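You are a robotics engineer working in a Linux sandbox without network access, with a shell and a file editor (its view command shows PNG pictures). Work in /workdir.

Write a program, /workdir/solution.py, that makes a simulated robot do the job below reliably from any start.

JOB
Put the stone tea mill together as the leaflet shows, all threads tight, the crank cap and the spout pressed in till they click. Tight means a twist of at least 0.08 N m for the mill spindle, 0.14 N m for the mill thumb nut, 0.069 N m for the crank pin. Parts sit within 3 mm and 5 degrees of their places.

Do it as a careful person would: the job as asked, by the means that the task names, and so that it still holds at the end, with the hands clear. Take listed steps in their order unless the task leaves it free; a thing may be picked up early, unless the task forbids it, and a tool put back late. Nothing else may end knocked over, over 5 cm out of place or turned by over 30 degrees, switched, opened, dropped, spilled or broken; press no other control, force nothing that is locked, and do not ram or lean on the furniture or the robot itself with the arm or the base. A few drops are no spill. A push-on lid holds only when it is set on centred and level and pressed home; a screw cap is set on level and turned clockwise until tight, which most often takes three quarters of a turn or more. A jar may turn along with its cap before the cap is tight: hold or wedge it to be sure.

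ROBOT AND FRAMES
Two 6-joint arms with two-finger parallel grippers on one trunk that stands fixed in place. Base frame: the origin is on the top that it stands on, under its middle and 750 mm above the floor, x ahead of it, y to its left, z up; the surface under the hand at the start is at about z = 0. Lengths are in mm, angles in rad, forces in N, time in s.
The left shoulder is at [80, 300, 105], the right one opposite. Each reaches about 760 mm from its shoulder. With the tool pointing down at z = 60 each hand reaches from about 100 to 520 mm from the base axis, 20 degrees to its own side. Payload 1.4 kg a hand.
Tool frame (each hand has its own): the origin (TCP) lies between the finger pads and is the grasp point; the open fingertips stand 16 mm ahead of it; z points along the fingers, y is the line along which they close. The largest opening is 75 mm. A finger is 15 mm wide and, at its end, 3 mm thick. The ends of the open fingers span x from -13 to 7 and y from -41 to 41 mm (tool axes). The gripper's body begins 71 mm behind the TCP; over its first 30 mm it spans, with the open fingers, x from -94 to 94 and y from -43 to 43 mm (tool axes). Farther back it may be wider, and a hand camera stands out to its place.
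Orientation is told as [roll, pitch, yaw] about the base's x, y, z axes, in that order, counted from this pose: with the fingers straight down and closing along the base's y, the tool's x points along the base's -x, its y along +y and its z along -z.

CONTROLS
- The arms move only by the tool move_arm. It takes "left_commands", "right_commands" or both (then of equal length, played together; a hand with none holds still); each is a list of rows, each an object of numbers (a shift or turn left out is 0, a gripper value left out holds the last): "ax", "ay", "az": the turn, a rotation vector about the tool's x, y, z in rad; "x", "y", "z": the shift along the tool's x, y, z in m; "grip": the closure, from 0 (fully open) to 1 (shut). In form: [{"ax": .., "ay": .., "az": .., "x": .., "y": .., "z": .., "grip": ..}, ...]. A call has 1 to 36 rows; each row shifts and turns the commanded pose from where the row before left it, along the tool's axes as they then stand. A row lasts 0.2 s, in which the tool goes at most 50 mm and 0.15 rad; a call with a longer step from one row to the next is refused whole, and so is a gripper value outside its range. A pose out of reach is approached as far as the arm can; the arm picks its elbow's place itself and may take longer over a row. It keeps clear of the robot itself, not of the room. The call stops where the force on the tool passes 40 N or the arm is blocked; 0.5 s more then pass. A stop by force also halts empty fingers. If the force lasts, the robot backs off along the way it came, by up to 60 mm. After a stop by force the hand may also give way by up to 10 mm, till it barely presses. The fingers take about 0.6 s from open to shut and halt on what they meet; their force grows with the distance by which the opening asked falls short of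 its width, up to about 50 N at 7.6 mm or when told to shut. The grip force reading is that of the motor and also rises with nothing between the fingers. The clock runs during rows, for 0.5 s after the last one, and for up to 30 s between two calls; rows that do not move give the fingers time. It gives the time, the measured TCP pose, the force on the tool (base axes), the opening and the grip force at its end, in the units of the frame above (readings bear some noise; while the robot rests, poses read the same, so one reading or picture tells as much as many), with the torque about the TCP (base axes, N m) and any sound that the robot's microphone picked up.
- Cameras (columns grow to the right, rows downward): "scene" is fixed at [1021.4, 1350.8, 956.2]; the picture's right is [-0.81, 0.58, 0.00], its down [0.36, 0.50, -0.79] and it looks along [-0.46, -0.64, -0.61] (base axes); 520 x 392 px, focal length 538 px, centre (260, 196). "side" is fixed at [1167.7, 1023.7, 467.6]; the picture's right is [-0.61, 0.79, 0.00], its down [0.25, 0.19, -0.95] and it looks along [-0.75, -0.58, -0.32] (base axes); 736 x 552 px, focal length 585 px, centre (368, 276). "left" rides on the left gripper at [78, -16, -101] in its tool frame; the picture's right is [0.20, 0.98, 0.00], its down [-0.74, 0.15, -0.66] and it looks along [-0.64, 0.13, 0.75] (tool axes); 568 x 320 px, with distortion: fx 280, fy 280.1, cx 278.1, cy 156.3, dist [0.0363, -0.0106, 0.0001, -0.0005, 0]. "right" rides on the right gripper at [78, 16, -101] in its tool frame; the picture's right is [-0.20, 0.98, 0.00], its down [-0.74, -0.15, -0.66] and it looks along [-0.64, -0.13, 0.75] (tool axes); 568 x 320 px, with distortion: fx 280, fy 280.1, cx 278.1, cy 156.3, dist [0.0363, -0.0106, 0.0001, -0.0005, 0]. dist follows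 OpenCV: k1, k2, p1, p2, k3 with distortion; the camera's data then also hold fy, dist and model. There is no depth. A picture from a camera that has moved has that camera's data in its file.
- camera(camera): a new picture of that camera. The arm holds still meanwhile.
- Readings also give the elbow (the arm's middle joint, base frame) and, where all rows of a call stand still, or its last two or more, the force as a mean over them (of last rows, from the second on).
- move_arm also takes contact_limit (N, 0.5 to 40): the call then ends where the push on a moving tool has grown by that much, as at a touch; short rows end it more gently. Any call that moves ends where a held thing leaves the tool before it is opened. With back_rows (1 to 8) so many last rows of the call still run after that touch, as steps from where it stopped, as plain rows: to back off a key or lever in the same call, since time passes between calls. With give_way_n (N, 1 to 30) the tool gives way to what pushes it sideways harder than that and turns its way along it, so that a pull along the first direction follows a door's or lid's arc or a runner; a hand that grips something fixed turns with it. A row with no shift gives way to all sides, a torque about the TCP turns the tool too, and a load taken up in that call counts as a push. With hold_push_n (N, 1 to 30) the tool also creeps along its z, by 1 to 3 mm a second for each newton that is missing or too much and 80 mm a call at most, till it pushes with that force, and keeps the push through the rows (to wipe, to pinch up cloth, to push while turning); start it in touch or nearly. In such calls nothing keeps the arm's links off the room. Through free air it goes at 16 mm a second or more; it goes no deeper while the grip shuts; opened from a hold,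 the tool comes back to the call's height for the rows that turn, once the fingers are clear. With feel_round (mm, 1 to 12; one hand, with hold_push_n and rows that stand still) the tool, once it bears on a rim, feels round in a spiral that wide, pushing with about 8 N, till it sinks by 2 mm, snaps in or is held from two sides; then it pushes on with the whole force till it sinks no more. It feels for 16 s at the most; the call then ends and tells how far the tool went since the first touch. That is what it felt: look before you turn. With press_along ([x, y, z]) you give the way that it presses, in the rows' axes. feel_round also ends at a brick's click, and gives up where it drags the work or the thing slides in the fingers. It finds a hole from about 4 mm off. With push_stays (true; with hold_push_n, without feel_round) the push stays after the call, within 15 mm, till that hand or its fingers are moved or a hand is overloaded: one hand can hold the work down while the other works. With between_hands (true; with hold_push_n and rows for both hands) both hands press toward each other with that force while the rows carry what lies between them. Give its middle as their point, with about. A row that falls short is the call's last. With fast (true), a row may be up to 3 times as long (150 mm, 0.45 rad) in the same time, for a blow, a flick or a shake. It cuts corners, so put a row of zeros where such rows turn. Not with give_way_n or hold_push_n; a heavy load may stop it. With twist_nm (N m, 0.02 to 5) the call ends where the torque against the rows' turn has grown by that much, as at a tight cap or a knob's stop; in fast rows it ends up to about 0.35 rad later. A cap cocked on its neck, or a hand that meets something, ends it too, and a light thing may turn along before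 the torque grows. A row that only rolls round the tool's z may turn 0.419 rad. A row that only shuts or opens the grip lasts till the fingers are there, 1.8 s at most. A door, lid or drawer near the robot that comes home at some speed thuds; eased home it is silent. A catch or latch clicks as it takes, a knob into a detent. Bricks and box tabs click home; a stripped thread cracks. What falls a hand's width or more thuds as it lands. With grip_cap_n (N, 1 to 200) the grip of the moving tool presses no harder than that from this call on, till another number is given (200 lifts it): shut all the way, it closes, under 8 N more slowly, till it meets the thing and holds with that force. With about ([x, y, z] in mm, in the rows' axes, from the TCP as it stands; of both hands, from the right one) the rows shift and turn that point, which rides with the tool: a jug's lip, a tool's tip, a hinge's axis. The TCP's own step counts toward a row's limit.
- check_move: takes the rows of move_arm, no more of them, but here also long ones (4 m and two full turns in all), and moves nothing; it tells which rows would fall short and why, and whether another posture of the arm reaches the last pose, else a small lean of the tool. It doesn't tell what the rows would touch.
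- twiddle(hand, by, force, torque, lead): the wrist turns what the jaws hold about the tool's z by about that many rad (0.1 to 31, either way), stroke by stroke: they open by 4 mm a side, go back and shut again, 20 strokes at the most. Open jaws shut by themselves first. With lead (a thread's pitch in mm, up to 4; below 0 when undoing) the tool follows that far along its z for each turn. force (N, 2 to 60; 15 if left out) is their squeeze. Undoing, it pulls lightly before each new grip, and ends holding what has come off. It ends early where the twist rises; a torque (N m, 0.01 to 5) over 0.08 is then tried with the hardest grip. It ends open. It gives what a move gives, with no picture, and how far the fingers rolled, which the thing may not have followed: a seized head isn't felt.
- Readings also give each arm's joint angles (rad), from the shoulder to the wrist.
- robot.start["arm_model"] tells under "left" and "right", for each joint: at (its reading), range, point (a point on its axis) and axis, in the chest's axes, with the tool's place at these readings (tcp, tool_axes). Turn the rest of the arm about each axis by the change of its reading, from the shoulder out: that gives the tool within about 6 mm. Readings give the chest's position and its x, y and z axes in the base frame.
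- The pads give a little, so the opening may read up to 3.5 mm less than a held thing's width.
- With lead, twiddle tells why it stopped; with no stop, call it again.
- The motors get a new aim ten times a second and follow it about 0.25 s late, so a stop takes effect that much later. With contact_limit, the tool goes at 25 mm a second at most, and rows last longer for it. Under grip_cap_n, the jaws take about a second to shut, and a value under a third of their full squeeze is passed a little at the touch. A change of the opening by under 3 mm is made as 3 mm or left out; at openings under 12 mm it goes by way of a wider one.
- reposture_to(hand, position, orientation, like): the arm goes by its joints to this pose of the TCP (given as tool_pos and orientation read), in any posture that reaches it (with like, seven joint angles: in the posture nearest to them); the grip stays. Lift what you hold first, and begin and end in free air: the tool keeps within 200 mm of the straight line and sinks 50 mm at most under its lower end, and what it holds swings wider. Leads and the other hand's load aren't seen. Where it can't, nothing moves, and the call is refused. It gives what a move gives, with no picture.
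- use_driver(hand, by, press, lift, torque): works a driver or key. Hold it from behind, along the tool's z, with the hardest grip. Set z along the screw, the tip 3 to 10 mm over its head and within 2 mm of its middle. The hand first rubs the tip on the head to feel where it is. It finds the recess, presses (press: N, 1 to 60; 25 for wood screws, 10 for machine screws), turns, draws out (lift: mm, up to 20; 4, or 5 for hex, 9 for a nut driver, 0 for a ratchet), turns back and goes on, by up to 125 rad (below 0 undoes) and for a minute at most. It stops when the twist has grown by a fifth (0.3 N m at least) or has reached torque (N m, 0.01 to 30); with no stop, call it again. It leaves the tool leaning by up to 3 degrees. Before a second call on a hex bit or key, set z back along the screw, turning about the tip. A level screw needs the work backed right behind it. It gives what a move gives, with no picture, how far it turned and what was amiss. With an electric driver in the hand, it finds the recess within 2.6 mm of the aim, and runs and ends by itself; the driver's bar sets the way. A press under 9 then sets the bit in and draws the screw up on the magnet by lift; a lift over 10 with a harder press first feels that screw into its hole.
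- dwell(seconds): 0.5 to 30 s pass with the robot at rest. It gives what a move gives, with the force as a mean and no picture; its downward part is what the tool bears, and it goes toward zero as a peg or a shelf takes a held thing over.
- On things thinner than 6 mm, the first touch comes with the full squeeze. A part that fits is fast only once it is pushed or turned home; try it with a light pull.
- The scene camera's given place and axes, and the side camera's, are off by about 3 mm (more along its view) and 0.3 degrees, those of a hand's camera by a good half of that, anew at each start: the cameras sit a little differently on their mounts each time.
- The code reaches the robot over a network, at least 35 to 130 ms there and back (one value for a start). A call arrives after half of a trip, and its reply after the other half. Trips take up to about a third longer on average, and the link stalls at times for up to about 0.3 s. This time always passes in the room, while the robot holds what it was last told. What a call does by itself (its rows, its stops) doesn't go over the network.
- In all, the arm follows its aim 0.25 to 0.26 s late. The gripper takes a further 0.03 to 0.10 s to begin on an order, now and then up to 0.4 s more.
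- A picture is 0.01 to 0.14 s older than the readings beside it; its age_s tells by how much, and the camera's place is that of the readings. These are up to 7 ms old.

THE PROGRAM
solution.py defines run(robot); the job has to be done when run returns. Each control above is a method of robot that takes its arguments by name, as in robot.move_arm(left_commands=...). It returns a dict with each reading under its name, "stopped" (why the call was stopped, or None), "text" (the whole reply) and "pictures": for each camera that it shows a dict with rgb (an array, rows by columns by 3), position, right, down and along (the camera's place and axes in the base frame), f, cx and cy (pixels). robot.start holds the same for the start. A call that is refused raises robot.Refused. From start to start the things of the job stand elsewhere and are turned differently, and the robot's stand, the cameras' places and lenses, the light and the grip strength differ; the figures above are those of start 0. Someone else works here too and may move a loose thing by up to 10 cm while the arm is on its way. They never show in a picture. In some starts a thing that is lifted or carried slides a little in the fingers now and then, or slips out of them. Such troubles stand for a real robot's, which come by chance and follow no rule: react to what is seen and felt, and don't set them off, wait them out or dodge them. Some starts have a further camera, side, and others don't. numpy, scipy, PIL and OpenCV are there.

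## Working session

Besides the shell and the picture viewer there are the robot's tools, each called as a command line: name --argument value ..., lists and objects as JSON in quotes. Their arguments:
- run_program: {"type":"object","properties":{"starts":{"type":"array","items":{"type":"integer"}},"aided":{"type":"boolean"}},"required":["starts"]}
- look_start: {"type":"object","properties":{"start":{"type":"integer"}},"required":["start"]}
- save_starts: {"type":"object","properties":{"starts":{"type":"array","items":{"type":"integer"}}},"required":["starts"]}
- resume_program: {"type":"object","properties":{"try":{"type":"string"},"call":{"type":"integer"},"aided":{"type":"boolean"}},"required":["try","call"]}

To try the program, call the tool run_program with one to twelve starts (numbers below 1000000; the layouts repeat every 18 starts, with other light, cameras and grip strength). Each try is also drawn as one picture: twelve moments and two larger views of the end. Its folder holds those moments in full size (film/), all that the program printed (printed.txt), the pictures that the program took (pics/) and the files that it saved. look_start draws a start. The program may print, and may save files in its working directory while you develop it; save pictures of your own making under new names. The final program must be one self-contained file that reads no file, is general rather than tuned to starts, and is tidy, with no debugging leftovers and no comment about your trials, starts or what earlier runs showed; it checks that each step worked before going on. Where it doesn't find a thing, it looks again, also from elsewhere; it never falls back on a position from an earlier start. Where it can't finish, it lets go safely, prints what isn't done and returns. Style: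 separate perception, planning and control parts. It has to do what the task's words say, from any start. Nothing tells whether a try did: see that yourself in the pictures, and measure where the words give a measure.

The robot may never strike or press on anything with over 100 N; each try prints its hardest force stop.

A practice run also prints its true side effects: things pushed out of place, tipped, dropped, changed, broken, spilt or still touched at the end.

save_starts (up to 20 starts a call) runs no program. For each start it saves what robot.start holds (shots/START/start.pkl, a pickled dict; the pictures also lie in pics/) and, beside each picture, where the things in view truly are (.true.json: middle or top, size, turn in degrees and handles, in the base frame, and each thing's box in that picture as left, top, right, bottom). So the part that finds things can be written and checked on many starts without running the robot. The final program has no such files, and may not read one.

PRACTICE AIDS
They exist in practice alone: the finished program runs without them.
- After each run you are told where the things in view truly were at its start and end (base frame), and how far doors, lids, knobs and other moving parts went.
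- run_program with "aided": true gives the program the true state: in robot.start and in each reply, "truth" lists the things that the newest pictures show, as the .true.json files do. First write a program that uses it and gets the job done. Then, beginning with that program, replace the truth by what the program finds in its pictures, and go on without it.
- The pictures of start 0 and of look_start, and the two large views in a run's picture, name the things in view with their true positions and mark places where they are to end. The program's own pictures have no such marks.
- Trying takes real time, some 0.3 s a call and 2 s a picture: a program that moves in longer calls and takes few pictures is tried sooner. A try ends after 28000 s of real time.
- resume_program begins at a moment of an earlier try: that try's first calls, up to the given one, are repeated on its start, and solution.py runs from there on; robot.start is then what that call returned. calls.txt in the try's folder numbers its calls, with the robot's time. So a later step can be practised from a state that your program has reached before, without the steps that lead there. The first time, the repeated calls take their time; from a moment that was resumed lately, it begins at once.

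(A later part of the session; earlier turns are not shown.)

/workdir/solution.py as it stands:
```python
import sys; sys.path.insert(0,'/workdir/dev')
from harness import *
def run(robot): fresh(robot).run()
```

```bash
cd /workdir && cat src/35_finding.py
```

```text
def tint(colours):
    """Redness, greenness and brightness, on a scale on which the exposure is a mere shift."""
    red, green, blue = np.moveaxis(np.log(np.asarray(colours, np.float32) + 10), -1, 0)
    return np.stack([red - blue, green - (red + blue) / 2, (red + green + blue) / 3], -1)


def likeness(colours, wanted):
    wanted = tint(wanted)
    misses = (tint(colours) - wanted) / (0.25 * np.abs(wanted) * (1, 0.6, 0) + (0.1, 0.03, 0.35))
    return 1 / (1 + (misses ** 2).sum(-1) / 6) ** 2


class Finder:
    """Finds things anywhere in a picture: patches of their colour are tried with their edges."""

    LARGE = (("leaflet",), ("mill base",), ("peg board",), ("paper cup", "other paper cup"))
    LEVELS = (0, 10, 17.4, 68.2, 100, 131.1)
    YAWS = np.arange(-180, 180, 15) * DEG
    CELLS = np.moveaxis(np.mgrid[80:500:5.0, -800:800:5.0, :1][..., 0], 0, -1)
    LIKELY, CERTAIN = 0.5, 0.68

    def __init__(self, scene, fixtures):
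        self.scene, self.fixtures, self.scores = scene, np.array(fixtures), {}
        self.stands = list(fixtures)
        self.dark, self.sightings = np.zeros((2, *self.CELLS.shape[:2]), np.float32)

    def scan(self, view):
        """Fit the things that are sure to a picture, and search it for all others, the large ones first."""
        scene = self.scene
        scene.observe(view, [thing for thing in scene.in_view(view)
                             if thing.trust == Thing.SURE and not thing.rides_on(Tool)], 0.5)
        small = [name for name in PATCHES if name not in sum(self.LARGE, ())]
        for names in (*self.LARGE, small):
            things = [scene[name] for name in names]
            for thing in things:
                if thing.trust == Thing.LOST:
                    self._try_haunts(view, thing)
            self._search(view, [thing for thing in things if thing.trust < Thing.SURE])
        if scene["crank"].trust < Thing.SURE and not scene["crank"].lost:
            self._find_crank(view)
        self._note_gaps(view)
        self.stands += [point[:2] for thing in scene.found if thing.trust == Thing.SURE and not thing.parent
                        for point in carry(thing.pose, thing.outline[thing.outline[:, 2] < 5])]

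    def on_table(self, places):
        """Which places lie among those on which something has been seen to stand."""
        return Delaunay(self.stands).find_simplex(places[:, :2]) >= 0

    def flaws(self, places):
        """How likely the table is, round each place, to have a gap that a small part could fall into."""
        flaws = cv2.blur((self.dark + 0.05) / (self.sightings + 0.5), (17, 17))
        rows, columns = np.round((places - self.CELLS[0, 0])[:, :2] / 5).astype(int).T
        return flaws[rows.clip(0, len(flaws) - 1), columns.clip(0, flaws.shape[1] - 1)]

    def _note_gaps(self, view):
        camera = view.camera.pose
        shown = view.covers(camera, self.CELLS)
        shown[shown] = self.scene.open_to(camera[:3, 3], self.CELLS[shown], tolerance=3)
        brightness = (40 * tint(view.read(view.pixels(camera, self.CELLS)))[..., 2]).astype(np.uint8)
        self.dark += shown & (brightness + 16.0 < cv2.medianBlur(brightness, 15))
        self.sightings += shown

    def _try_haunts(self, view, thing):
        before = self.scene.state
        for host, local in thing.haunts:
            if not host.lost:
                thing.put(host, local, spread(1, 2, 0.02, 0.03 * (thing.name in TURNED)))
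                thing.trust = Thing.SURE
                if self.shown(view, thing) > 0.5 and self._sharp(view, thing):
                    share = self.scene.observe(view, [thing], 0).get(thing, 0)
                    if share * self._colour_fit(view, thing) ** 0.2 > self.LIKELY:
                        return
                self.scene.state = before

    def _find_crank(self, view):
        """Try the runner at every turn."""
        scene, runner, crank = self.scene, self.scene["runner stone"], self.scene["crank"]
        before, fits = scene.state, []
        for swing in np.arange(-180, 180, 10) * DEG:
            runner.loosen(spread(0, 0, 0, 0.05), twist=np.r_[0, 0, 0, 0, 0, swing])
            if self.shown(view, crank) > 0.4:
                shares = scene.observe(view, scene.family(crank), 0)
                fits.append((np.mean(list(shares.values()) or [0]), scene.state))
            scene.state = before
        share, state = max(fits, key=lambda fit: fit[0], default=(0, before))
        if share >= self.CERTAIN and self._sharp(view, runner):
            scene.state, crank.trust = state, Thing.SURE

    def _search(self, view, things):
        """Let the things compete for the places at which the picture shows one of them. A thing that was
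        sighted before keeps its pose, unless the picture shows it better or shows that it isn't there."""
        former = {thing: thing.pose for thing in things if thing.trust}
        sharp = [thing for thing in former if self._sharp(view, thing)]
        expected = [thing for thing in sharp if self.shown(view, thing) > 0.9]
        for thing in things:
            thing.trust = Thing.LOST
        claims = [(0, thing, None) for thing in former if thing not in expected]
        for thing in things:
            for score, frame in self._matches(view, thing, former.get(thing)):
                stays = thing in former and separation(former[thing], frame)[0] < 50
                better = (thing not in former or thing in expected or score > self.scores.get(thing, 0)
                          or stays and thing in sharp and score >= self.CERTAIN)
                if better or stays:
                    claims.append((score + 0.01 * (thing in former) * (1 if stays else -1), thing,
                                   frame if better else None))
        for _, thing, frame in sorted(claims, key=lambda claim: -claim[0]):
            if thing.trust == Thing.LOST and self._vacant(thing, thing.pose if frame is None else frame):
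                thing.trust = Thing.SIGHTED
                if frame is not None:
                    self.scores[thing] = self._adopt(view, thing, frame)
                    if self.scores[thing] >= self.CERTAIN and self._sharp(view, thing):
                        thing.trust = Thing.SURE

    def _adopt(self, view, thing, frame):
        """Take a thing to be at this pose and fit it there. Return how well the picture bears that out."""
        support = self.scene.ground(frame[None, :3, 3])[1][0] if frame[2, 3] > 1 else None
        thing.put(None, frame, spread(20, 0.3, 0.002, 0.1 * (thing.name in TURNED)))
        thing.trust, family = Thing.SIGHTED, self.scene.family(thing)
        shares = self.scene.observe(view, [thing], 0, near=True)
        if len(family) > 1:
            shares.update(self.scene.observe(view, family, 0, near=True))
        if support:
            thing.hand_to(support, np.zeros(6))
        if thing not in shares or self.shown(view, thing) < 0.6:
            return 0.0
        riders = np.mean([shares.get(rider, 0.3) for rider in family[1:] or family])
        return (shares[thing] + riders) / 2 * self._colour_fit(view, thing) ** min(0.3, 12 / thing.size)

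    def shown(self, view, thing):
        """The share of a thing that lies open in the picture."""
        camera, points = view.camera.pose, carry(thing.pose, (3 * thing.corners + thing.middle) / 4)
        return np.mean(view.covers(camera, points)
                       & self.scene.open_to(camera[:3, 3], points, self.scene.family(thing)))

    @staticmethod
    def _sharp(view, thing):
        scale = view.focal[0] / np.linalg.norm(carry(thing.pose, thing.middle) - view.camera.pose[:3, 3])
        return scale > 0.48 or scale * thing.size > 35

    @staticmethod
    def _colour_fit(view, thing):
        colour, middle, radius = PATCHES[thing.name]
        points = carry(thing.pose, np.mgrid[-3:4, -3:4, -1:2].reshape(3, -1).T * radius / 4 + middle)
        camera = view.camera.pose
        fits = likeness(view.read(view.pixels(camera, points[None]))[0], colour)[view.covers(camera, points)]
        return np.percentile(fits, 65) if len(fits) else 0.0

    def _vacant(self, thing, frame):
        points = carry(frame, 0.6 * thing.corners + 0.4 * thing.middle)
        return (np.linalg.norm(frame[:2, 3] - self.fixtures, axis=1).min() > 70
                and all(other.distance(points).min() > -3 for other in self.scene.found))

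    def _patches(self, view, thing):
        """Where in the room the picture shows a patch of a thing's colour, the clearest first."""
        colour, (_, _, height), radius = PATCHES[thing.name]
        step, camera = max(radius / (8 if thing.name in CORES else 4), 3), view.camera.pose
        grid = np.mgrid[-60 - radius:700 + radius:step, -1050:1050:step, height:height + 1]
        grid = np.moveaxis(grid[..., 0], 0, -1)
        colours, covered = view.read(view.pixels(camera, grid)), view.covers(camera, grid)
        responses = []
        for wanted, size in [(colour, radius)] + ([CORES[thing.name]] if thing.name in CORES else []):
            like = (likeness(colours, wanted) * covered).astype(np.float32)
            inner, outer = (cv2.GaussianBlur(like, (0, 0), width * size / step) for width in (0.55, 1.4))
            responses.append(np.maximum(inner - 0.8 * outer, 0))
        response = np.prod(responses, 0) ** (1 / len(responses))
        peaks = (response == cv2.dilate(response, np.ones((5, 5)))) & (response > 0.06)
        eye, levels = camera[:3, 3], np.array(self.LEVELS if thing.handled else [0])
        rays = grid[peaks][np.argsort(-response[peaks])[:40], None] - eye
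        places = (eye + rays * (1 - levels / (eye[2] - height))[:, None]).reshape(-1, 3)
        borne = np.abs(self.scene.ground(places)[0] + height - places[:, 2]) < 2
        return places[borne & self.scene.open_to(eye, places, tolerance=radius)]

    def _slide(self, view, thing, frame, size, reach):
        """Slide a thing's edges over the picture, shrunk till the thing's radius is some size pixels, by up to
        reach times that radius. Return the best score and the pose that goes with it."""
        camera, middle = view.camera.pose, carry(frame, thing.middle)
        radius = thing.size * view.focal[0] / np.linalg.norm(middle - camera[:3, 3])
        level = max(0, round(np.log2(radius / size)))
        shape = thing.shape + (SHAPES["crank"] if thing.name == "runner stone" else [])
        edges = Edges(view, camera, shape, frame, [(shape, frame)], spacing=2.5 * 2 ** level)
        if len(edges) < 12:
            return 0.0, frame
        reach = int(reach * radius / 2 ** level) + 2
        scores = cv2.GaussianBlur(edges.scores(view, reach, 70, level), (0, 0), 0.6)
        offset = (np.array(np.unravel_index(scores.argmax(), scores.shape))[::-1] - reach) * 2 ** level
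        ray = camera[:3, :3] @ view.rays(view.pixels(camera, middle) + offset)[0]
        return scores.max(), shift(*camera[:3, 3] + ray * (middle[2] - camera[2, 3]) / ray[2] - middle) @ frame

    def _matches(self, view, thing, former):
        """Poses at which the picture shows the thing, with their scores."""
        turned, patch = thing.name in TURNED, np.array(PATCHES[thing.name][1])
        frames = [upright(*place, yaw) @ shift(*-patch) for place in self._patches(view, thing)[:5 if turned else 10]
                  for yaw in (self.YAWS if turned else [0])] + [former] * (former is not None)
        rough = sorted((self._slide(view, thing, frame, 16, 0.6) for frame in frames), key=lambda match: -match[0])
        before, matches = self.scene.state, []
        for frame in itertools.islice((frame for score, frame in rough if score and self._vacant(thing, frame)), 4):
            frame = max((self._slide(view, thing, frame @ upright(yaw=yaw * DEG), 40, 0.1)
                         for yaw in ((-7, -3.5, 0, 3.5, 7) if turned else [0])), key=lambda match: match[0])[1]
            matches.append((self._adopt(view, thing, frame), frame))
            self.scene.state = before
        return [match for match in matches if match[0] >= self.LIKELY]
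```

```bash
cd /workdir && cat src/40_planning.py
```

```text
# ======================================================================================================
# Planning
# ======================================================================================================

@dataclass(frozen=True)
class Step:
    """One step of the leaflet. The heights clear, mouth and rest count from the part's seat."""

    name: str
    host: str           # what the part goes on
    seat: tuple         # its place in the host's frame
    width: float        # across the fingers
    tip: float          # the fingertips stay so far above its foot
    clear: float        # from this height it comes straight down
    mouth: float        # here the close fit begins
    rest: float = 0.0   # here it stops when only set on
    force: float = 35.0
    prepare: str = ""   # what is done before it is fetched
    finish: str = ""    # what is done once it is set on
    weight: float = 0.0
    out: float = 0.0    # it comes down so far out from the mill's axis, and is then pushed in
    snug: bool = False  # it falls off unless it is pressed on while held


STEPS = (
    Step("mill spindle", "mill base", (0, 0, 100), 13.7, 18, 30, 10.2, 6, 45, finish="screw"),
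    Step("brass sleeve", "mill spindle", (0, 0, 0), 21.5, 16, 72, 45),
    Step("runner stone", "mill spindle", (0, 0, 0), 42.6, 33, 72, 40, force=200, finish="align", weight=5.9),
    Step("mill thumb nut", "mill spindle", (0, 0, 46.5), 26, 2.5, 32, 12.8, 6, 35, finish="screw"),
    Step("crank pin", "crank", (-80.6, 0, 26), 11.8, 28, 28, 9, 6, 38, finish="screw"),
    Step("crank grip", "crank pin", (0, 0, 12.3), 23.6, 20, 66, 44),
    Step("crank cap", "crank pin", (0, 0, 56.8), 19.6, 3, 28, 8.3, 1, 200, finish="press", snug=True),
    Step("copper hopper", "runner stone", (0, 0, 31.6), 60, 29, 45, 14.5, force=25, prepare="align"),
    Step("hopper lid", "copper hopper", (0, 0, 43.3), 19.6, 18, 25, 7, force=25),
    Step("powder bowl", "mill base", (124, 0, 12), 58, 17, 64, 5.5, force=30),
    Step("powder sieve", "powder bowl", (0, 0, 27.5), 58, 7.5, 25, 6, force=25),
    Step(SPOUT, "mill base", (81.3, 0, 65.3), 22, 1.5, 24, 14.3, 1, 30, "swing", "press", out=2.5),
)
RUNNER = STEPS[2]

PAD, TIP = np.array([-2.5, 0.0, 6.0]), np.array([1.0, 0.0, 15.2])
POLE = [(0, 0, 25, 58)] + [(12 - 0.3 * z, 0, z, 36) for z in range(75, 650, 45)]
LEANS = np.arange(5, 56, 10) * DEG
AZIMUTHS = np.arange(-180, 180, 15) * DEG
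LEAST_ROOM, LEAST_MARGIN, BARRED = 3.0, 0.05, 15.0
PIVOT, CORNER = shift(x=-85), np.array([150.0, 82.0, 7.0])


def hold(tip, lean):
    """The tool's pose in a part's frame, leaning over from -x, with the fingertips at the height tip."""
    height = tip + 9.2 * np.cos(lean) + (8.8 if lean > 0 else 1.8) * abs(np.sin(lean))
    return pose(turn((0, -lean, 0)) @ DOWN, (0, 0, height)) @ shift(*-PAD)


def spins(angles):
    return np.array([upright(yaw=angle) for angle in angles])


def pointing(ways):
    """The tool's poses with its shut fingertips on the origin, for each azimuth, lean and lean to the side."""
    return np.array([upright(yaw=azimuth) @ pose(turn((side, 0, 0)) @ turn((0, -lean, 0)) @ DOWN) @ shift(*-TIP)
                     for azimuth, lean, side in ways])


def opening(step):
    return min(step.width + 24, FULL_GAP)


def release(step):
    return min(step.width + 14, FULL_GAP)


def arm_pose(arm, heading, radius, height, lean):
    """A tool's pose in the plane of the arm; the heading counts away from the robot's middle."""
    side = np.sign(arm.kinematics.base[1])
    return upright(*arm.kinematics.base, 0, side * heading) @ pose(turn((0, -lean, 0)) @ DOWN, (radius, 0, height))


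def rest_pose(arm):
    return arm_pose(arm, 20 * DEG, 290, 330, 50 * DEG)


def lookouts(arm):
    """Poses high over the table from which the hand's camera looks down."""
    poses = []
    for place in ((230, 250, 22 * DEG), (280, 280, 30 * DEG), (280, 340, 42 * DEG), (280, 400, 55 * DEG),
                  (350, 400, 55 * DEG)):
        angles = arm.kinematics.solve(arm_pose(arm, 0, *place))[0]
        for wrist in itertools.product((-45, -25, 0, 25, 45), (-105, -80, -50, 0, 50, 80, 105)):
            poses.append(arm.kinematics.forward(angles + np.r_[0, 0, 0, 0, wrist] * DEG)[0])
    base = shift(*arm.kinematics.base)
    headings = spins(np.arange(-75, 76, 15) * DEG)[:, None]
    return (base @ headings @ inverse(base) @ np.array(poses)).reshape(-1, 4, 4)


def table_points(arms, step=30):
    """Points spread over the table where an arm reaches."""
    x, y = np.mgrid[-20:700:step, -950:951:step].reshape(2, -1)
    radius = np.min([np.hypot(x - arm.kinematics.base[0], y - arm.kinematics.base[1]) for arm in arms], 0)
    return np.c_[x, y, 0 * x + 20.0][(radius > 100) & (radius < 620) & (np.hypot(x, y) > 80)]


class Room:
    """What one arm has to keep clear of while the other rests. What it carries counts as part of the hand."""

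    def __init__(self, scene, arm, other, ignore=()):
        self.arm = arm
        things = [thing for thing in scene.known if thing not in ignore]
        self.load = [carry(inverse(arm.pose) @ thing.pose, thing.corners) for thing in things
                     if thing.rides_on(arm.tool)]
        self.solids = [(thing.shape, inverse(thing.pose), carry(thing.pose, thing.middle), thing.size)
                       for thing in things if not thing.rides_on(arm.tool)]
        hand, parked = hand_spheres(FULL_GAP, other.mount), rest_pose(other)
        hand = hand[hand[:, 3] > 10]
        self.robot = np.vstack([POLE, other.kinematics.spheres(other.kinematics.solve(parked[None])[0])[0],
                                np.c_[carry(parked, hand[:, :3]), hand[:, 3] + 10],
                                [(*parked[:3, 3], 60), (*other.kinematics.base, 60, 80)]])
        self.stand = np.array([(*arm.kinematics.base, z, 60) for z in (20, 70, 120)])

    def judge(self, tools, gap, carried=False):
        """For each pose: the room left round hand and arm (mm), and the joints' margin (rad)."""
        angles, margin = self.arm.tool.angles_for(tools)
        room, reached = np.zeros(len(tools)), np.flatnonzero(margin > -0.1)
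        hand = hand_spheres(gap, self.arm.mount)
        hand = np.vstack([hand] + [np.c_[corners, np.zeros(len(corners))] for corners in self.load * carried])
        points = hand[:, :3] @ tools[reached, :3, :3].transpose(0, 2, 1) + tools[reached, None, :3, 3]
        links = self.arm.kinematics.spheres(angles[reached])
        points = np.concatenate([points, links[..., :3]], 1)
        radii = np.broadcast_to(np.r_[hand[:, 3], np.full(links.shape[1], 50.0)], points.shape[:2])
        free = points[..., 2] - radii
        for shape, to_local, middle, size in self.solids:
            near = np.nonzero(((points - middle) ** 2).sum(-1) < (size + radii + 30) ** 2)
            if len(near[0]):
                local = carry(to_local, points[near])
                free[near] = np.minimum(free[near], np.min([s.distance(local) for s in shape], 0) - radii[near])
        bulk = np.flatnonzero(hand[:, 3] > 10)
        for spheres, own in ((self.robot, np.r_[bulk, len(hand):points.shape[1]]), (self.stand, bulk)):
            apart = np.linalg.norm(points[:, own, None] - spheres[:, :3], axis=-1) - spheres[:, 3]
            free[:, own] = np.minimum(free[:, own], apart.min(-1) - radii[:, own])
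        room[reached] = free.min(1)
        return room, margin

    def cost(self, tools, gap, offsets):
        """How awkward each pose is, together with those that lie by the offsets above it and behind it."""
        shape, tools = tools.shape[:-2], tools.reshape(-1, 4, 4)
        cost, fit = np.full(len(tools), np.inf), np.arange(len(tools))
        least = np.full((2, len(tools)), np.inf)
        for rise, back in offsets:
            judged = self.judge(shift(z=rise) @ tools[fit] @ shift(z=-back), gap)
            least[:, fit] = np.minimum(least[:, fit], judged)
            fit = np.flatnonzero((least[0] >= LEAST_ROOM) & (least[1] >= LEAST_MARGIN))
        roll = self.arm.tool.angles_for(tools[fit])[0][:, 5]
        cost[fit] = (4 / np.minimum(least[0, fit], 20)) ** 2 + (0.07 / least[1, fit]) ** 2 + 0.15 * roll ** 2
        for failed, penalty in self.arm.failures:
            alike = (tools[:, :3, :3] * failed[:3, :3]).sum((1, 2)) > 1 + 2 * np.cos(20 * DEG)
            cost += penalty * (alike & (np.linalg.norm(tools[:, :3, 3] - failed[:3, 3], axis=1) < 40))
        return cost.reshape(shape)

    def route(self, goal, gap):
        """Ways through the joints' space to a pose, the best first, each as a list of true poses to pass."""
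        start, ways = self.arm.pose, []
        for stops in itertools.product([start], self._exits(start, gap), self._exits(goal, gap), [goal]):
            angles = self.arm.tool.angles_for(np.array(stops))[0]
            ways.append((np.abs(np.diff(angles, axis=0)).max(1).sum(), stops, angles))
        tight = []
        for _, stops, angles in sorted(ways, key=lambda way: way[0]):
            tools = np.array([self.arm.kinematics.forward(a + share * (b - a))[0] for a, b in zip(angles, angles[1:])
                              for share in np.linspace(0, 1, 2 + int(np.abs(b - a).max() / 0.05))])
            drift = (start - tools[0], goal - tools[-1])
            tools += drift[0] + np.linspace(0, 1, len(tools))[:, None, None] * (drift[1] - drift[0])
            room = self.judge(tools, gap, carried=True)[0]
            from_ends = [np.linalg.norm(tools[:, :3, 3] - tools[end, :3, 3], axis=1) for end in (0, -1)]
            wanted = np.minimum(25, np.minimum(room[0] + 0.3 * from_ends[0], room[-1] + 0.3 * from_ends[1]) - 3)
            shortfall = (wanted - room).max()
            if shortfall <= 0:
                yield stops[1:]
            elif room.min() >= min(room[0] - 1, room[-1] - 1, 8):
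                tight.append((shortfall, stops[1:]))
        yield from (stops for _, stops in sorted(tight, key=lambda way: way[0]))

    def backed(self, tool, most):
        """The pose drawn back along the fingers, as far as the arm reaches."""
        options = np.array([tool @ shift(z=-back) for back in np.linspace(most, 10, 7)])
        return options[np.argmax(np.r_[self.arm.tool.angles_for(options[:-1])[1] > LEAST_MARGIN, True])]

    def _exits(self, tool, gap):
        """Poses by which to leave or to come to a pose: higher ones, tipped outward as far as the arm needs."""
        outward = unit(np.r_[tool[:2, 3] - self.arm.kinematics.base, 0])
        exits = [tool]
        for rise, out in itertools.product((70, 150, 250), (0, -100, 70)):
            place = tool[:3, 3] + rise * UP + out * outward
            options = np.array([pose(turn(np.cross(outward, UP) * tip) @ tool[:3, :3], place)
                                for tip in np.arange(0, 0.9, 0.1)])
            room, margin = self.judge(options, gap)
            exits += list(options[(margin > LEAST_MARGIN) & (room > 10)][:1])
        return exits


@dataclass
class Transfer:
    """One carry of a part: the arm, the tool's pose in the part's frame, and where the part is put down on
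    the way (None: it goes straight to its seat)."""

    cost: float
    arm: "Arm"
    grasp: np.ndarray
    stop: np.ndarray = None


class Planner:
    TAKE = ((0, 0), (0, 25), (0, 50), (30, 0))

    def __init__(self, scene, arms, finder):
        self.scene, self.arms, self.finder, self.mill = scene, arms, finder, scene["mill base"]

    def room(self, arm, *ignore):
        other, = (one for one in self.arms if one is not arm)
        return Room(self.scene, arm, other, ignore)

    def viewpoint(self, points, worths, seen, detail, active):
        """The arm and the pose whose picture adds most to how well (0 to 1) the points have been seen, and how
        well it shows each. detail is the wanted number of pixels to a millimetre."""
        options, floor = [], 320 if self.scene["leaflet"].lost else 0
        for arm in self.arms:
            tools = lookouts(arm)
            room, margin = self.room(arm).judge(tools, FULL_GAP, carried=True)
            tools = tools[(room > 35) & (margin > 0.1) & (tools[:, 2, 3] > floor)]
            cameras = tools @ arm.mount
            quality = np.array([arm.lens.sharpness(camera, points) for camera in cameras]).clip(0, detail) / detail
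            way = np.abs(arm.tool.angles_for(tools)[0] - arm.tool.angles).max(1) + 4 * (active not in (arm, None))
            effort = 1 + way / 12 + sum(penalty * (np.linalg.norm(tools[:, :3, 3] - failed[:3, 3], axis=1) < 130)
                                        for failed, penalty in arm.failures) / 3
            for k in np.argsort(-np.maximum(quality - seen, 0) @ worths / effort)[:12]:
                shown = quality[k] * self.scene.open_to(cameras[k, :3, 3], points)
                options.append((np.maximum(shown - seen, 0) @ worths / effort[k], arm, tools[k], shown))
        return max(options, key=lambda option: option[0])[1:]

    def close_up(self, places, active):
        """The arm and the pose from which to see the first of some things well, and the others if possible.
        Each is given with the pose at which it is looked for."""
        clouds = [carry(frame, thing.outline) for thing, frame in places]
        worths = np.concatenate([np.full(len(cloud), (0.25 if number else 1) / len(cloud))
                                 for number, cloud in enumerate(clouds)])
        return self.viewpoint(np.vstack(clouds), worths, 0, 1.4, active)[:2]

    def seat(self, step):
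        place = self.scene[step.host].pose @ shift(*step.seat)
        return upright(*place[:3, 3], yaw_of(self.mill.pose))

    def _favour(self, arm):
        """The arm on the far side from the mill is less welcome."""
        return 0.5 * (arm.kinematics.base[1] * self.mill.pose[1, 3] < 0)

    @staticmethod
    def _holds(step):
        """The tool's poses in a part's frame, and their demerits."""
        if step.name != SPOUT:
            return np.array([hold(step.tip, lean) for lean in LEANS]), (LEANS - 20 * DEG) ** 2
        ways = list(itertools.product((-15, 0, 17, 22, 27), (0, np.pi), np.arange(-35, 36, 5) * DEG))
        return (np.array([upright(along, yaw=yaw) @ hold(step.tip, lean) for along, yaw, lean in ways]),
                np.array([0.04 * abs(along - 17) + lean ** 2 for along, _, lean in ways]))

    @staticmethod
    def _turns(step):
        """The turns about its own axis with which a part may be taken, and their demerits. The spout may be
        taken tipped sideways, with the hand raised so that the lower finger stays clear."""
        if step.name != SPOUT:
            return spins(AZIMUTHS), 0 * AZIMUTHS
        tips = np.arange(-15, 16, 5) * DEG
        return (np.array([shift(z=25 * abs(np.sin(tip)) + 9 * np.cos(tip)) @ nudge([0, 0, 0, tip, 0, 0])
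                          @ shift(z=-9) for tip in tips]), 100 * tips ** 2)

    @staticmethod
    def _landings(step):
        return spins([0] if step.name == SPOUT else AZIMUTHS)

    def _landing_costs(self, room, step, holds):
        offsets = ((0, 0), (step.clear / 3, 0), (step.clear, 0), (0, 25))
        return room.cost(self.seat(step) @ self._landings(step) @ holds[:, None], release(step), offsets)

    def landing(self, step, arm):
        """The best turn over its seat for the part as the arm holds it; None if there is none."""
        costs = self._landing_costs(self.room(arm), step, inverse(self.scene[step.name].local)[None])[0]
        costs += 0.15 * np.abs(AZIMUTHS) if step is RUNNER else 0
        return self._landings(step)[costs.argmin()] if costs.min() < BARRED else None

    def transfer(self, step):
        """The best way to take a part to its seat or, failing that, to a spot from where there is one."""
        thing = self.scene[step.name]
        holds, demerits = self._holds(step)
        turns, doubts = self._turns(step)
        rooms = [self.room(arm, thing) for arm in self.arms]
        takes = np.array([room.cost(thing.pose @ turns @ holds[:, None], opening(step), self.TAKE) for room in rooms])
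        sets = np.array([self._landing_costs(room, step, holds) + self._favour(room.arm) for room in rooms])
        takes, sets = takes + demerits[:, None] + doubts, sets + demerits[:, None]
        total = takes[..., None] + sets[:, :, None]
        if step is RUNNER:
            total += 0.15 * np.abs(wrap(AZIMUTHS[:, None] - AZIMUTHS))
        a, h, t, _ = np.unravel_index(total.argmin(), total.shape)
        options = [Transfer(total.min(), self.arms[a], turns[t] @ holds[h])]
        if total.min() > sets.min() + 2.5:
            options += itertools.islice(self._relays(step, rooms, turns, takes, sets.min(2)), 6)
        best = min(options, key=lambda option: option.cost)
        if not np.isfinite(best.cost):
            raise Trouble(f"no arm can bring the {step.name} to its place")
        return best

    def free_spots(self, thing):
        """Places on the table with room for a thing, the soundest and nearest to the mill first."""
        spots = table_points(self.arms, 35) * (1, 1, 0)
        radius = np.min([np.linalg.norm(spots[:, :2] - arm.kinematics.base, axis=1) for arm in self.arms], 0)
        spots = spots[(radius > 190) & (radius < 400) & (spots[:, 0] > 120)]
        spots = spots[self.finder.on_table(spots)]
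        for other in self.scene.known:
            if other not in self.scene.family(thing) and not other.rides_on(Tool):
                spots = spots[other.distance(spots + 10 * UP) > thing.size + 25]
        distance = np.linalg.norm(spots - self.mill.pose[:3, 3], axis=1)
        return spots[np.argsort(distance + 4000 * self.finder.flaws(spots))]

    def _relays(self, step, rooms, turns, takes, sets):
        """Carries that leave a part on the table, placed so that a second one reaches its seat."""
        holds, firsts = self._holds(step)[0], takes.min(2)
        useful = np.isfinite(firsts) & (firsts <= np.sort(firsts, None)[:16].max())
        useful |= np.isfinite(sets) & (sets <= np.sort(sets, None)[:6].max())
        for spot in self.free_spots(self.scene[step.name]) if np.isfinite(firsts.min() + sets.min()) else ():
            stops = shift(*spot) @ spins(AZIMUTHS)
            costs = np.full((*useful.shape, len(stops)), np.inf)
            for room, cost, some in zip(rooms, costs, useful):
                cost[some] = room.cost(stops @ holds[some][:, None], opening(step), self.TAKE)
            second = (costs + sets[..., None]).min((0, 1))
            total = firsts[..., None] + costs + (second if step.name == SPOUT else second.min())
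            a, h, s = np.unravel_index(total.argmin(), total.shape)
            if np.isfinite(total.min()):
                spin = turns[takes[a, h].argmin()]
                yield Transfer(total.min() + 1, self.arms[a], spin @ holds[h], stops[s] @ inverse(spin))

    def put_aside(self, step, arm):
        """A pose on the table to which the arm can bring the part that it holds."""
        thing, room = self.scene[step.name], self.room(arm)
        stops = np.array([shift(*spot) for spot in self.free_spots(thing)])[:, None] @ spins(AZIMUTHS)
        costs = room.cost(stops @ inverse(thing.local), opening(step), self.TAKE)
        costs += 0.05 * np.arange(len(stops))[:, None]
        if not np.isfinite(costs.min()):
            raise Trouble(f"there is no room to put the {thing.name} down")
        return stops[np.unravel_index(costs.argmin(), costs.shape)]

    def poke(self, step):
        """The arm and the pose in which its shut fingertips stand on top of a part that is to be pressed in.
        On the spout they lie across both walls."""
        thing, options = self.scene[step.name], []
        point, azimuths = (0, 0, 16), AZIMUTHS
        if step.name == SPOUT:
            point, azimuths = (-3, 0, 12), np.array([-110, -100, -90, -80, -70, 70, 80, 90, 100, 110]) * DEG
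        ways = list(itertools.product(azimuths, np.arange(5, 41, 5) * DEG, np.arange(-30, 31, 10) * DEG))
        demerits = np.array([3 * (lean - 20 * DEG) ** 2 + 3 * side ** 2 for _, lean, side in ways])
        tools = shift(*point) @ pointing(ways)
        for arm in self.arms:
            costs = demerits + self.room(arm, thing).cost(self.seat(step) @ tools, 0, ((4, 0), (20, 0), (20, 25)))
            options.append((costs.min() + self._favour(arm), arm, tools[costs.argmin()]))
        cost, arm, tool = min(options, key=lambda option: option[0])
        if not np.isfinite(cost):
            raise Trouble(f"no arm can press on the {thing.name}")
        return arm, tool

    @contextmanager
    def _swung(self, angle):
        """Suppose the mill turned about its back."""
        before = self.scene.state
        self.mill.loosen(np.zeros(6), self.mill.local @ PIVOT, np.r_[0, 0, 0, 0, 0, angle])
        yield
        self.scene.state = before

    def swing(self, step):
        """By how much the mill has to be turned for a hand to bring a part to its seat with ease."""
        holds, demerits = self._holds(step)
        mill, options = self.mill, [(np.inf, 0.0)]
        others = [thing for thing in self.scene.known if not thing.parent and thing is not mill]
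        for angle in np.arange(-45, 46, 3) * DEG:
            with self._swung(angle):
                cost = min((self._landing_costs(self.room(arm, self.scene[step.name]), step, holds)[:, 0]
                            + demerits).min() for arm in self.arms)
                gap = min(one.distance(carry(another.pose, another.outline)).min()
                          for other in others for one, another in itertools.permutations((mill, other)))
            if abs(angle) > DEG:
                cost += 1.5 + 4 * abs(angle) + 0.1 * max(15 - gap, 0)
            options += [(cost, angle)] * bool(np.isfinite(cost))
        return min(options)[1]

    def shove(self, angle):
        """The arm that turns the mill by this angle with its shut fingertips, and the tool's pose in the mill's
        frame, a little off the board's front corner."""
        ways = list(itertools.product(AZIMUTHS, np.arange(5, 46, 10) * DEG, np.arange(-20, 21, 10) * DEG))
        tools = shift(*(CORNER + (0, 16, 0)) * (1, -np.sign(angle), 1)) @ pointing(ways)
        demerits = np.array([(lean - 20 * DEG) ** 2 + 2 * side ** 2 for _, lean, side in ways])
        options = []
        for arm in self.arms:
            costs = demerits + self.room(arm).cost(self.mill.pose @ tools, 0, ((0, 0), (20, 0), (20, 30)))
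            for share in (0.5, 1):
                with self._swung(share * angle):
                    costs += self.room(arm).cost(self.mill.pose @ tools, 0, ((0, 0), (20, 0)))
            options.append((costs.min(), arm, tools[costs.argmin()]))
        cost, arm, tool = min(options, key=lambda option: option[0])
        if not np.isfinite(cost):
            raise Trouble("no arm can turn the mill")
        return arm, tool

    def strokes(self, step):
        """The best way to turn a seated part: the arm, the lean, and the least and greatest azimuth."""
        thing, options = self.scene[step.name], []
        for arm in self.arms:
            room, place = self.room(arm, thing), thing.pose[:3, 3]
            x, y = place[:2] - arm.kinematics.base
            azimuths = np.arctan2(y, x) + np.arange(-95, 96, 5) * DEG
            for lean in np.arange(10, 51, 5) * DEG:
                tools = shift(*place) @ spins(azimuths) @ hold(step.tip, lean)
                fit = room.cost(tools, step.width + 18, ((0, 0), (-step.rest / 2, 0), (8, 0))) < BARRED
                fit &= np.isfinite(room.cost(tools[[len(tools) // 2]], step.width + 18, ((0, 35),)))
                ends = np.flatnonzero(np.diff(np.r_[0, fit, 0])).reshape(-1, 2)
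                bias = -1.4 * self._favour(arm) - 2 * lean
                options += [(azimuths[b - 1] - azimuths[a] + bias, arm, lean, azimuths[a + 1], azimuths[b - 2])
                            for a, b in ends if b - a > 8]
        if not options:
            raise Trouble(f"no arm can turn the {step.name}")
        return max(options, key=lambda option: option[0])[1:]
```

```bash
cd /workdir && cat src/50_control.py dev/harness.py build.sh
```

```text
# ======================================================================================================
# Control
# ======================================================================================================

class Arm:
    """One arm. Goals are true poses; the commands and readings behind them stay in here."""

    STIFFNESS = np.array([80, 80, 80, 10, 10, 10]) * 1000.0

    def __init__(self, robot, side, scene):
        self.robot, self.side = robot, side
        self.lift, self.lift_point, self.clicked = 0.0, PAD, False
        self.reply, self.aim, self.failures = robot.start, None, []
        self.kinematics = Kinematics(robot.start, side)
        self.command = self._reading()
        self.tool = Tool(scene.estimate, self.kinematics, self.command)
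        self.mount, self.pictures = inverse(self.command) @ picture_pose(robot.start["pictures"][side]), 1
        self.camera = Frame(scene.estimate)
        self.camera.put(self.tool, self.mount, spread(1.5, 1.8, 0.004, 0.004))
        self.lens = View(robot.start["pictures"][side], self.camera, hand_shape(FULL_GAP))
        self.fingers = Thing(scene.estimate, "fingers", finger_shape(FULL_GAP))
        self.fingers.put(self.tool, np.eye(4), spread(0.2, 0.3, 0, 0))

    def sense(self, name):
        return np.array(self.reply[f"{self.side}_{name}"], float)

    def _reading(self):
        return pose(Rotation.from_euler("xyz", self.sense("orientation")).as_matrix() @ DOWN, self.sense("tool_pos"))

    @property
    def pose(self):
        return self.tool.pose

    @property
    def gap(self):
        return float(self.sense("finger_gap"))

    def spans(self, width):
        """Whether the fingers stand as they would on a thing of this width."""
        return abs(self.gap + 1 - width) < 4

    def view(self):
        picture = self.robot.camera(camera=self.side)["pictures"][self.side]
        self.pictures += 1
        self.mount = blend(self.mount, inverse(self._reading()) @ picture_pose(picture), 1 / self.pictures)
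        self.tool.read(picture_pose(picture) @ inverse(self.mount))
        return View(picture, self.camera, hand_shape(self.gap))

    def _rows(self, commands):
        rows = []
        for before, after in zip([self.command] + commands, commands):
            step = inverse(before) @ after
            values = np.r_[step[:3, 3] / 1000, turn_vector(step[:3, :3])]
            rows.append(dict(zip(("x", "y", "z", "ax", "ay", "az"), values.tolist())))
        return rows

    def attempt(self, commands, gaps=None, **options):
        """Send commanded poses, with finger openings by row number. Return why it stopped early, or None."""
        for first in range(0, len(commands), 36):
            batch = commands[first:first + 36]
            rows = self._rows(batch)
            for number, gap in (gaps or {}).items():
                if first <= number < first + 36:
                    rows[number - first]["grip"] = float(np.clip(1 - gap / FULL_GAP, 0, 1))
            self.reply = self.robot.move_arm(**{f"{self.side}_commands": rows}, **options)
            self.tool.read(self._reading())
            self.command = batch[-1]
            self.clicked |= bool(re.search(r"heard:.*(click|snap)", self.reply["text"]))
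            if self.reply["stopped"] or "out of reach" in self.reply["text"]:
                self.command, self.lift = self.tool.reading, 0.0
                return self.reply["stopped"] or "stopped: out of reach"
        return None

    def play(self, commands, gaps=None, **options):
        why = self.attempt(commands, gaps, **options)
        if why:
            raise (Trouble if "left the tool" in why else Blocked)(f"the {self.side} arm {why}")

    def allows(self, commands):
        """Whether the robot would follow these commands all the way."""
        some = [commands[k] for k in np.unique(np.linspace(0, len(commands) - 1, 30).round().astype(int))]
        try:
            return "fall short" not in self.robot.check_move(**{f"{self.side}_commands": self._rows(some)})["text"]
        except self.robot.Refused:
            return True

    def open(self, gap):
        self.play([self.command], {0: gap})

    def close(self, force):
        self.play([self.command], {0: 0.0}, grip_cap_n=force)

    def _yield(self, angles, lift):
        """By how much the commands have to lead the joints for the hand to bear an upward force."""
        tool, points, axes = self.kinematics.forward(angles)
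        return (np.cross(carry(tool, self.lift_point) - points, lift * UP) * axes).sum(1) / self.STIFFNESS

    def bearing(self, lift, point=None):
        """Commands by which the hand, where it is, takes up a weight (below 0: presses down) at a tool point."""
        angles = self.kinematics.solve(self.command)[0] - self._yield(self.tool.angles, self.lift)
        self.lift, self.lift_point = lift, self.lift_point if point is None else point
        return straight(self.command, self.kinematics.forward(angles + self._yield(self.tool.angles, lift))[0], 8)

    def joint_path(self, stops):
        """Commands that pass the true poses, with the joints turning evenly in between."""
        angles = self.kinematics.solve(np.array([self.command] + [self.tool.reading_for(stop) for stop in stops]))[0]
        angles[1:] += [self._yield(row, self.lift) for row in angles[1:]]
        commands = []
        for a, b in zip(angles, angles[1:]):
            count = int(np.ceil(np.abs(b - a).max() / 0.14))
            while count:
                shares = np.r_[0, np.arange(count + 1) + 0.5, count + 1] / (count + 1)
                poses = [self.kinematics.forward(a + share * (b - a))[0] for share in shares]
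                excess = max(max(length / 42, swing / 0.13) for length, swing in map(separation, poses, poses[1:]))
                if excess <= 1:
                    commands += poses[1:] if np.abs(b - a).max() > 0.005 else []
                    break
                count = int(np.ceil(count * excess))
        return commands or [self.command]

    def command_for(self, goal):
        """The command that brings the hand to a true pose, if the arm lags behind it as it does now."""
        reading, wanted = self.tool.reading, self.tool.reading_for(goal)
        return pose(wanted[:3, :3] @ reading[:3, :3].T @ self.command[:3, :3],
                    self.command[:3, 3] + wanted[:3, 3] - reading[:3, 3])

    def go(self, goal, step=20.0, **options):
        """Move straight to a pose."""
        self.play(straight(self.command, self.command_for(goal), step), **options)

    def slide(self, offset, step=10.0, **options):
        self.play(straight(self.command, shift(*offset) @ self.command, step), **options)

    def settle(self, goal, point, across, along, tries=3):
        """Nudge the hand until a point of the tool is where it would be at the goal."""
        for _ in range(tries):
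            miss = carry(goal, point) - carry(self.pose, point)
            if np.hypot(*miss[:2]) < across and abs(miss[2]) < along:
                break
            self.slide(miss * (1, 1, abs(miss[2]) > along))
"""dev harness: logging, overlays, state saving around lib.Job"""
from dv import *
import lib,traceback,copy
class Spy:
    def __init__(s,r,n=0): s.r=r; s.start=r.start; s.Refused=r.Refused; s.truth={}; s.n=n; s.t=r.start['t']; s.note(r.start)
    def note(s,rep):
        s.t=rep.get('t',s.t)
        for t in rep.get('truth') or []: s.truth[t['name']]=t
    def __getattr__(s,n):
        f=getattr(s.r,n)
        def call(**kw):
            s.n+=1; rep=f(**kw); s.note(rep)
            if n=='check_move' and 'fall short' in rep['text']: log('   CHECK',rep['text'][:300].replace('\n',' | '))
            return rep
        return call
LOG=None; G={}
def log(*a,show=False):
    global LOG
    if LOG is None: LOG=open('log.txt','a')
    print(*a,file=LOG,flush=True)
    if show: print(*a)
def caller(depth=2):
    names=[f.name for f in traceback.extract_stack()[:-depth] if f.filename.endswith('lib.py') and f.name not in('play','attempt','fit','run','work')]
    return '.'.join(names[-2:])
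def f1(v,n=1): return '('+','.join('%.*f'%(n,x) for x in v)+')'
_attempt=Arm.attempt
def attempt(a,commands,gaps=None,**o):
    why=_attempt(a,commands,gaps,**o); r=a.reply; job=G['job']; lag=a.tool.reading[:3,3]-commands[-1][:3,3]
    extra=[l for l in r['text'].split('\n') if not re.match(r'(t|left_[\w ]+|right_[\w ]+|chest \w+):|(left|right) joints allow',l) and l.strip()]
    rel=''
    st=G.get('step')
    if st and job.scene[st.name].known and job.scene[st.host].known:
        th=job.scene[st.name]; D=inverse(job.planner.seat(st))@th.pose
        if th.parent is a.tool and np.abs(D[:2,3]).max()<20: rel=' rel'+f1(D[:3,3])+f1(D[:2,2]/DEG)
    log('%4d %6.1f %s %-20s n%-2d p%s lag%s F%s Tz%.2f g%.1f/%.0f%s %s %s'%(a.robot.n,r['t'],a.side[0],caller(),len(commands),f1(a.pose[:3,3],0),f1(lag),f1(a.sense('ft_force'),0),a.sense('ft_torque')[2],a.gap,a.sense('gripper_force'),rel,why or '',' | '.join(extra)[:260]))
    return why
Arm.attempt=attempt
_observe=Scene.observe
def observe(sc,view,things,least=.4,near=False):
    if G.get('quiet'): return _observe(sc,view,things,least,near)
    P={t:t.pose for t in things}; C=view.camera.pose
    sh=_observe(sc,view,things,least,near); n=G['job'].robot.n
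    if things and things[0].name=='fingers':
        if sh and min(sh.values())<.55: log('        fingers',short(sh))
        return sh
    moved=' '.join('%s%s'%(t.name.split()[-1],f1((t.pose-P[t])[:3,3])) for t in things if np.abs((t.pose-P[t])[:3,3]).max()>1.5)
    if sh: log('%4d        look %-16s cam%s %s %s'%(n,caller(),f1((view.camera.pose-C)[:3,3]),short(sh),moved))
    return sh
Scene.observe=observe
_choose=Scene.choose
def choose(sc,view,things,guesses,least):
    P=things[0].pose; G['quiet']=True; count=[0]
    def counted(g):
        def f(): count[0]+=1; g()
        return f
    try: top=_choose(sc,view,things,[counted(g) for g in guesses],least)
    finally: G['quiet']=False
    D=things[0].pose
    log('%4d        need %s=%.2f guesses %d moved %s %.1fdeg'%(G['job'].robot.n,things[0].name.split()[-1],top,count[0],f1((D-P)[:3,3]),separation(P,D)[1]/DEG)); return top
Scene.choose=choose
_view=Arm.view
def view(a):
    v=_view(a); keep(v); return v
Arm.view=view
def keep(v):
    job=G['job']; G['view']=v
    if G.get('dump',True): os.makedirs('d',exist_ok=True); pickle.dump((job.scene,v.camera,v.hand,v.rgb,v.focal,v.centre,v.lens),open(f'd/{job.robot.n:04d}.pkl','wb'))
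def draw(v,label):
    job=G['job']; os.makedirs('v',exist_ok=True)
    cv2.imwrite(f'v/{job.robot.n:04d}.jpg',overlay(job.scene,v,job.scene.in_view(v) or [job.mill][:job.mill.known],label=f'{job.robot.n} {label}'))
_look=Skills.look
def look(job,arm,*needed):
    try: return _look(job,arm,*needed)
    finally: draw(G['view'],caller(1))
Skills.look=look
_scan=Finder.scan
def scan(F,v):
    if not v.hand: keep(v)
    t0=time.process_time(); G['quiet']=True
    try: _scan(F,v)
    finally: G['quiet']=False
    log('%4d        scan %s cpu%.1f'%(G['job'].robot.n,' '.join('%s%s%s'%(t.name.split()[-1],'-?!'[0 if t.lost else t.trust],'' if t.lost or t.parent else '%.2f(%.0f,%.0f)'%(F.scores.get(t,0),*t.pose[:2,3])) for t in F.scene.things.values() if not(t.parent and t.trust==2)),time.process_time()-t0))
    draw(v,'scan')
Finder.scan=scan
_doubt=Skills.doubt
def doubt(job,t): log('        DOUBT',t.name); _doubt(job,t)
Skills.doubt=doubt
_recover=Assembly.recover
def recover(job,st,e):
    log('TROUBLE',st.name,'|',str(e)[:110],'| call',job.robot.n,'in',caller_of(e),show=True); save(job,f't{job.robot.n}')
    try: _recover(job,st,e)
    except Trouble as e2: log('   in recover:',e2,show=True); raise
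Assembly.recover=recover
def caller_of(e): return '.'.join(f.name for f in traceback.extract_tb(e.__traceback__) if f.filename.endswith('lib.py') and f.name not in('fit','work','play'))
_fit=Assembly.fit
def fit(job,st):
    again=st in job.done; G['step']=st; log('=====',STEPS.index(st),st.name); r=_fit(job,st)
    if not r and not again: report(job,st); save(job,f's{STEPS.index(st)}')
    return r
Assembly.fit=fit
for _n in('transfer','swing','strokes'):
    def wrapped(P,st,f=getattr(Planner,_n),n=_n):
        t0=time.process_time(); r=f(P,st)
        log('        plan',n,{'transfer':lambda:'%s cost %.1f stop %s'%(r.arm.side,r.cost,r.stop is not None and f1(r.stop[:2,3],0)),'swing':lambda:'%.0f deg'%(r/DEG),'strokes':lambda:r[0].side+f1(np.array(r[1:])/DEG,0)}[n](),'cpu%.1f'%(time.process_time()-t0)); return r
    setattr(Planner,_n,wrapped)
def start_number(): return int(re.search(r'start(\d+)',os.getcwd()).group(1))
def save(job,name):
    r=job.robot; job.robot=None; reps=[a.reply for a in job.arms]
    for a in job.arms: a.robot=None; a.reply={k:v for k,v in a.reply.items() if k!='pictures'}
    pickle.dump((r.n,job),open(f'{name}.state','wb'))
    job.robot=r
    for a,rep in zip(job.arms,reps): a.robot=r; a.reply=rep
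    log('SAVED',name,'call',r.n,'t',r.t)
def load(robot,path):
    n,job=pickle.load(open(path,'rb')); job.robot=Spy(robot,n)
    for a in job.arms: a.robot=job.robot
    G['job']=job; return job
def fresh(robot):
    job=G['job']=Assembly(Spy(robot)); return job
def report(job,st):
    th=job.scene[st.name]; D=inverse(job.mill.pose)@th.pose
    log('DONE %s call %d t %.0f in mill %s yaw %.0f'%(st.name,job.robot.n,job.robot.t,f1(D[:3,3]),yaw_of(D)/DEG))
def begin(job):
    for arm in job.arms: arm.play(straight(arm.command,rest_pose(arm)))
    job.survey(list(job.scene.things.values())); log('SURVEY t',job.robot.t,show=True)
def ghosts(job):
    init=Room.__init__
    def more(room,scene,*a,**k):
        init(room,scene,*a,**k); M=job.mill.pose
        for n,p in(('runner stone',(0,0,100)),('crank',(0,0,100)),('copper hopper',(0,0,131)),('hopper lid',(0,0,174)),('crank grip',(-80.6,0,136)),('crank cap',(-80.6,0,180))):
            t=scene[n]; T=M@shift(*p); room.solids.append((t.shape,inverse(T),carry(T,t.middle),t.size))
    Room.__init__=more
_travel=Skills.travel
def travel(job,arm,goal,gap=None,then=None):
    try: return _travel(job,arm,goal,gap,then)
    except Trouble as e:
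        if 'clear way' in str(e):
            room=job.planner.room(arm); g=max(gap or 0,arm.gap); job.noway=goal
            log('  NO WAY',arm.side,f1(arm.pose[:3,3],0),'->',f1(goal[:3,3],0),room.judge(np.array([arm.pose,goal]),g,True),'routes',len(list(room.route(goal,g))))
        raise
Skills.travel=travel
#!/bin/bash
# joins src/ into lib.py (for experiments) ; with "final" also into solution.py
cd /workdir
python3 - "$@" <<'P'
import glob,sys
text='\n\n\n'.join(open(f).read().strip('\n') for f in sorted(glob.glob('src/*.py')))+'\n'
open('dev/lib.py','w').write(text)
if 'final' in sys.argv: open('solution.py','w').write(text)
P
```

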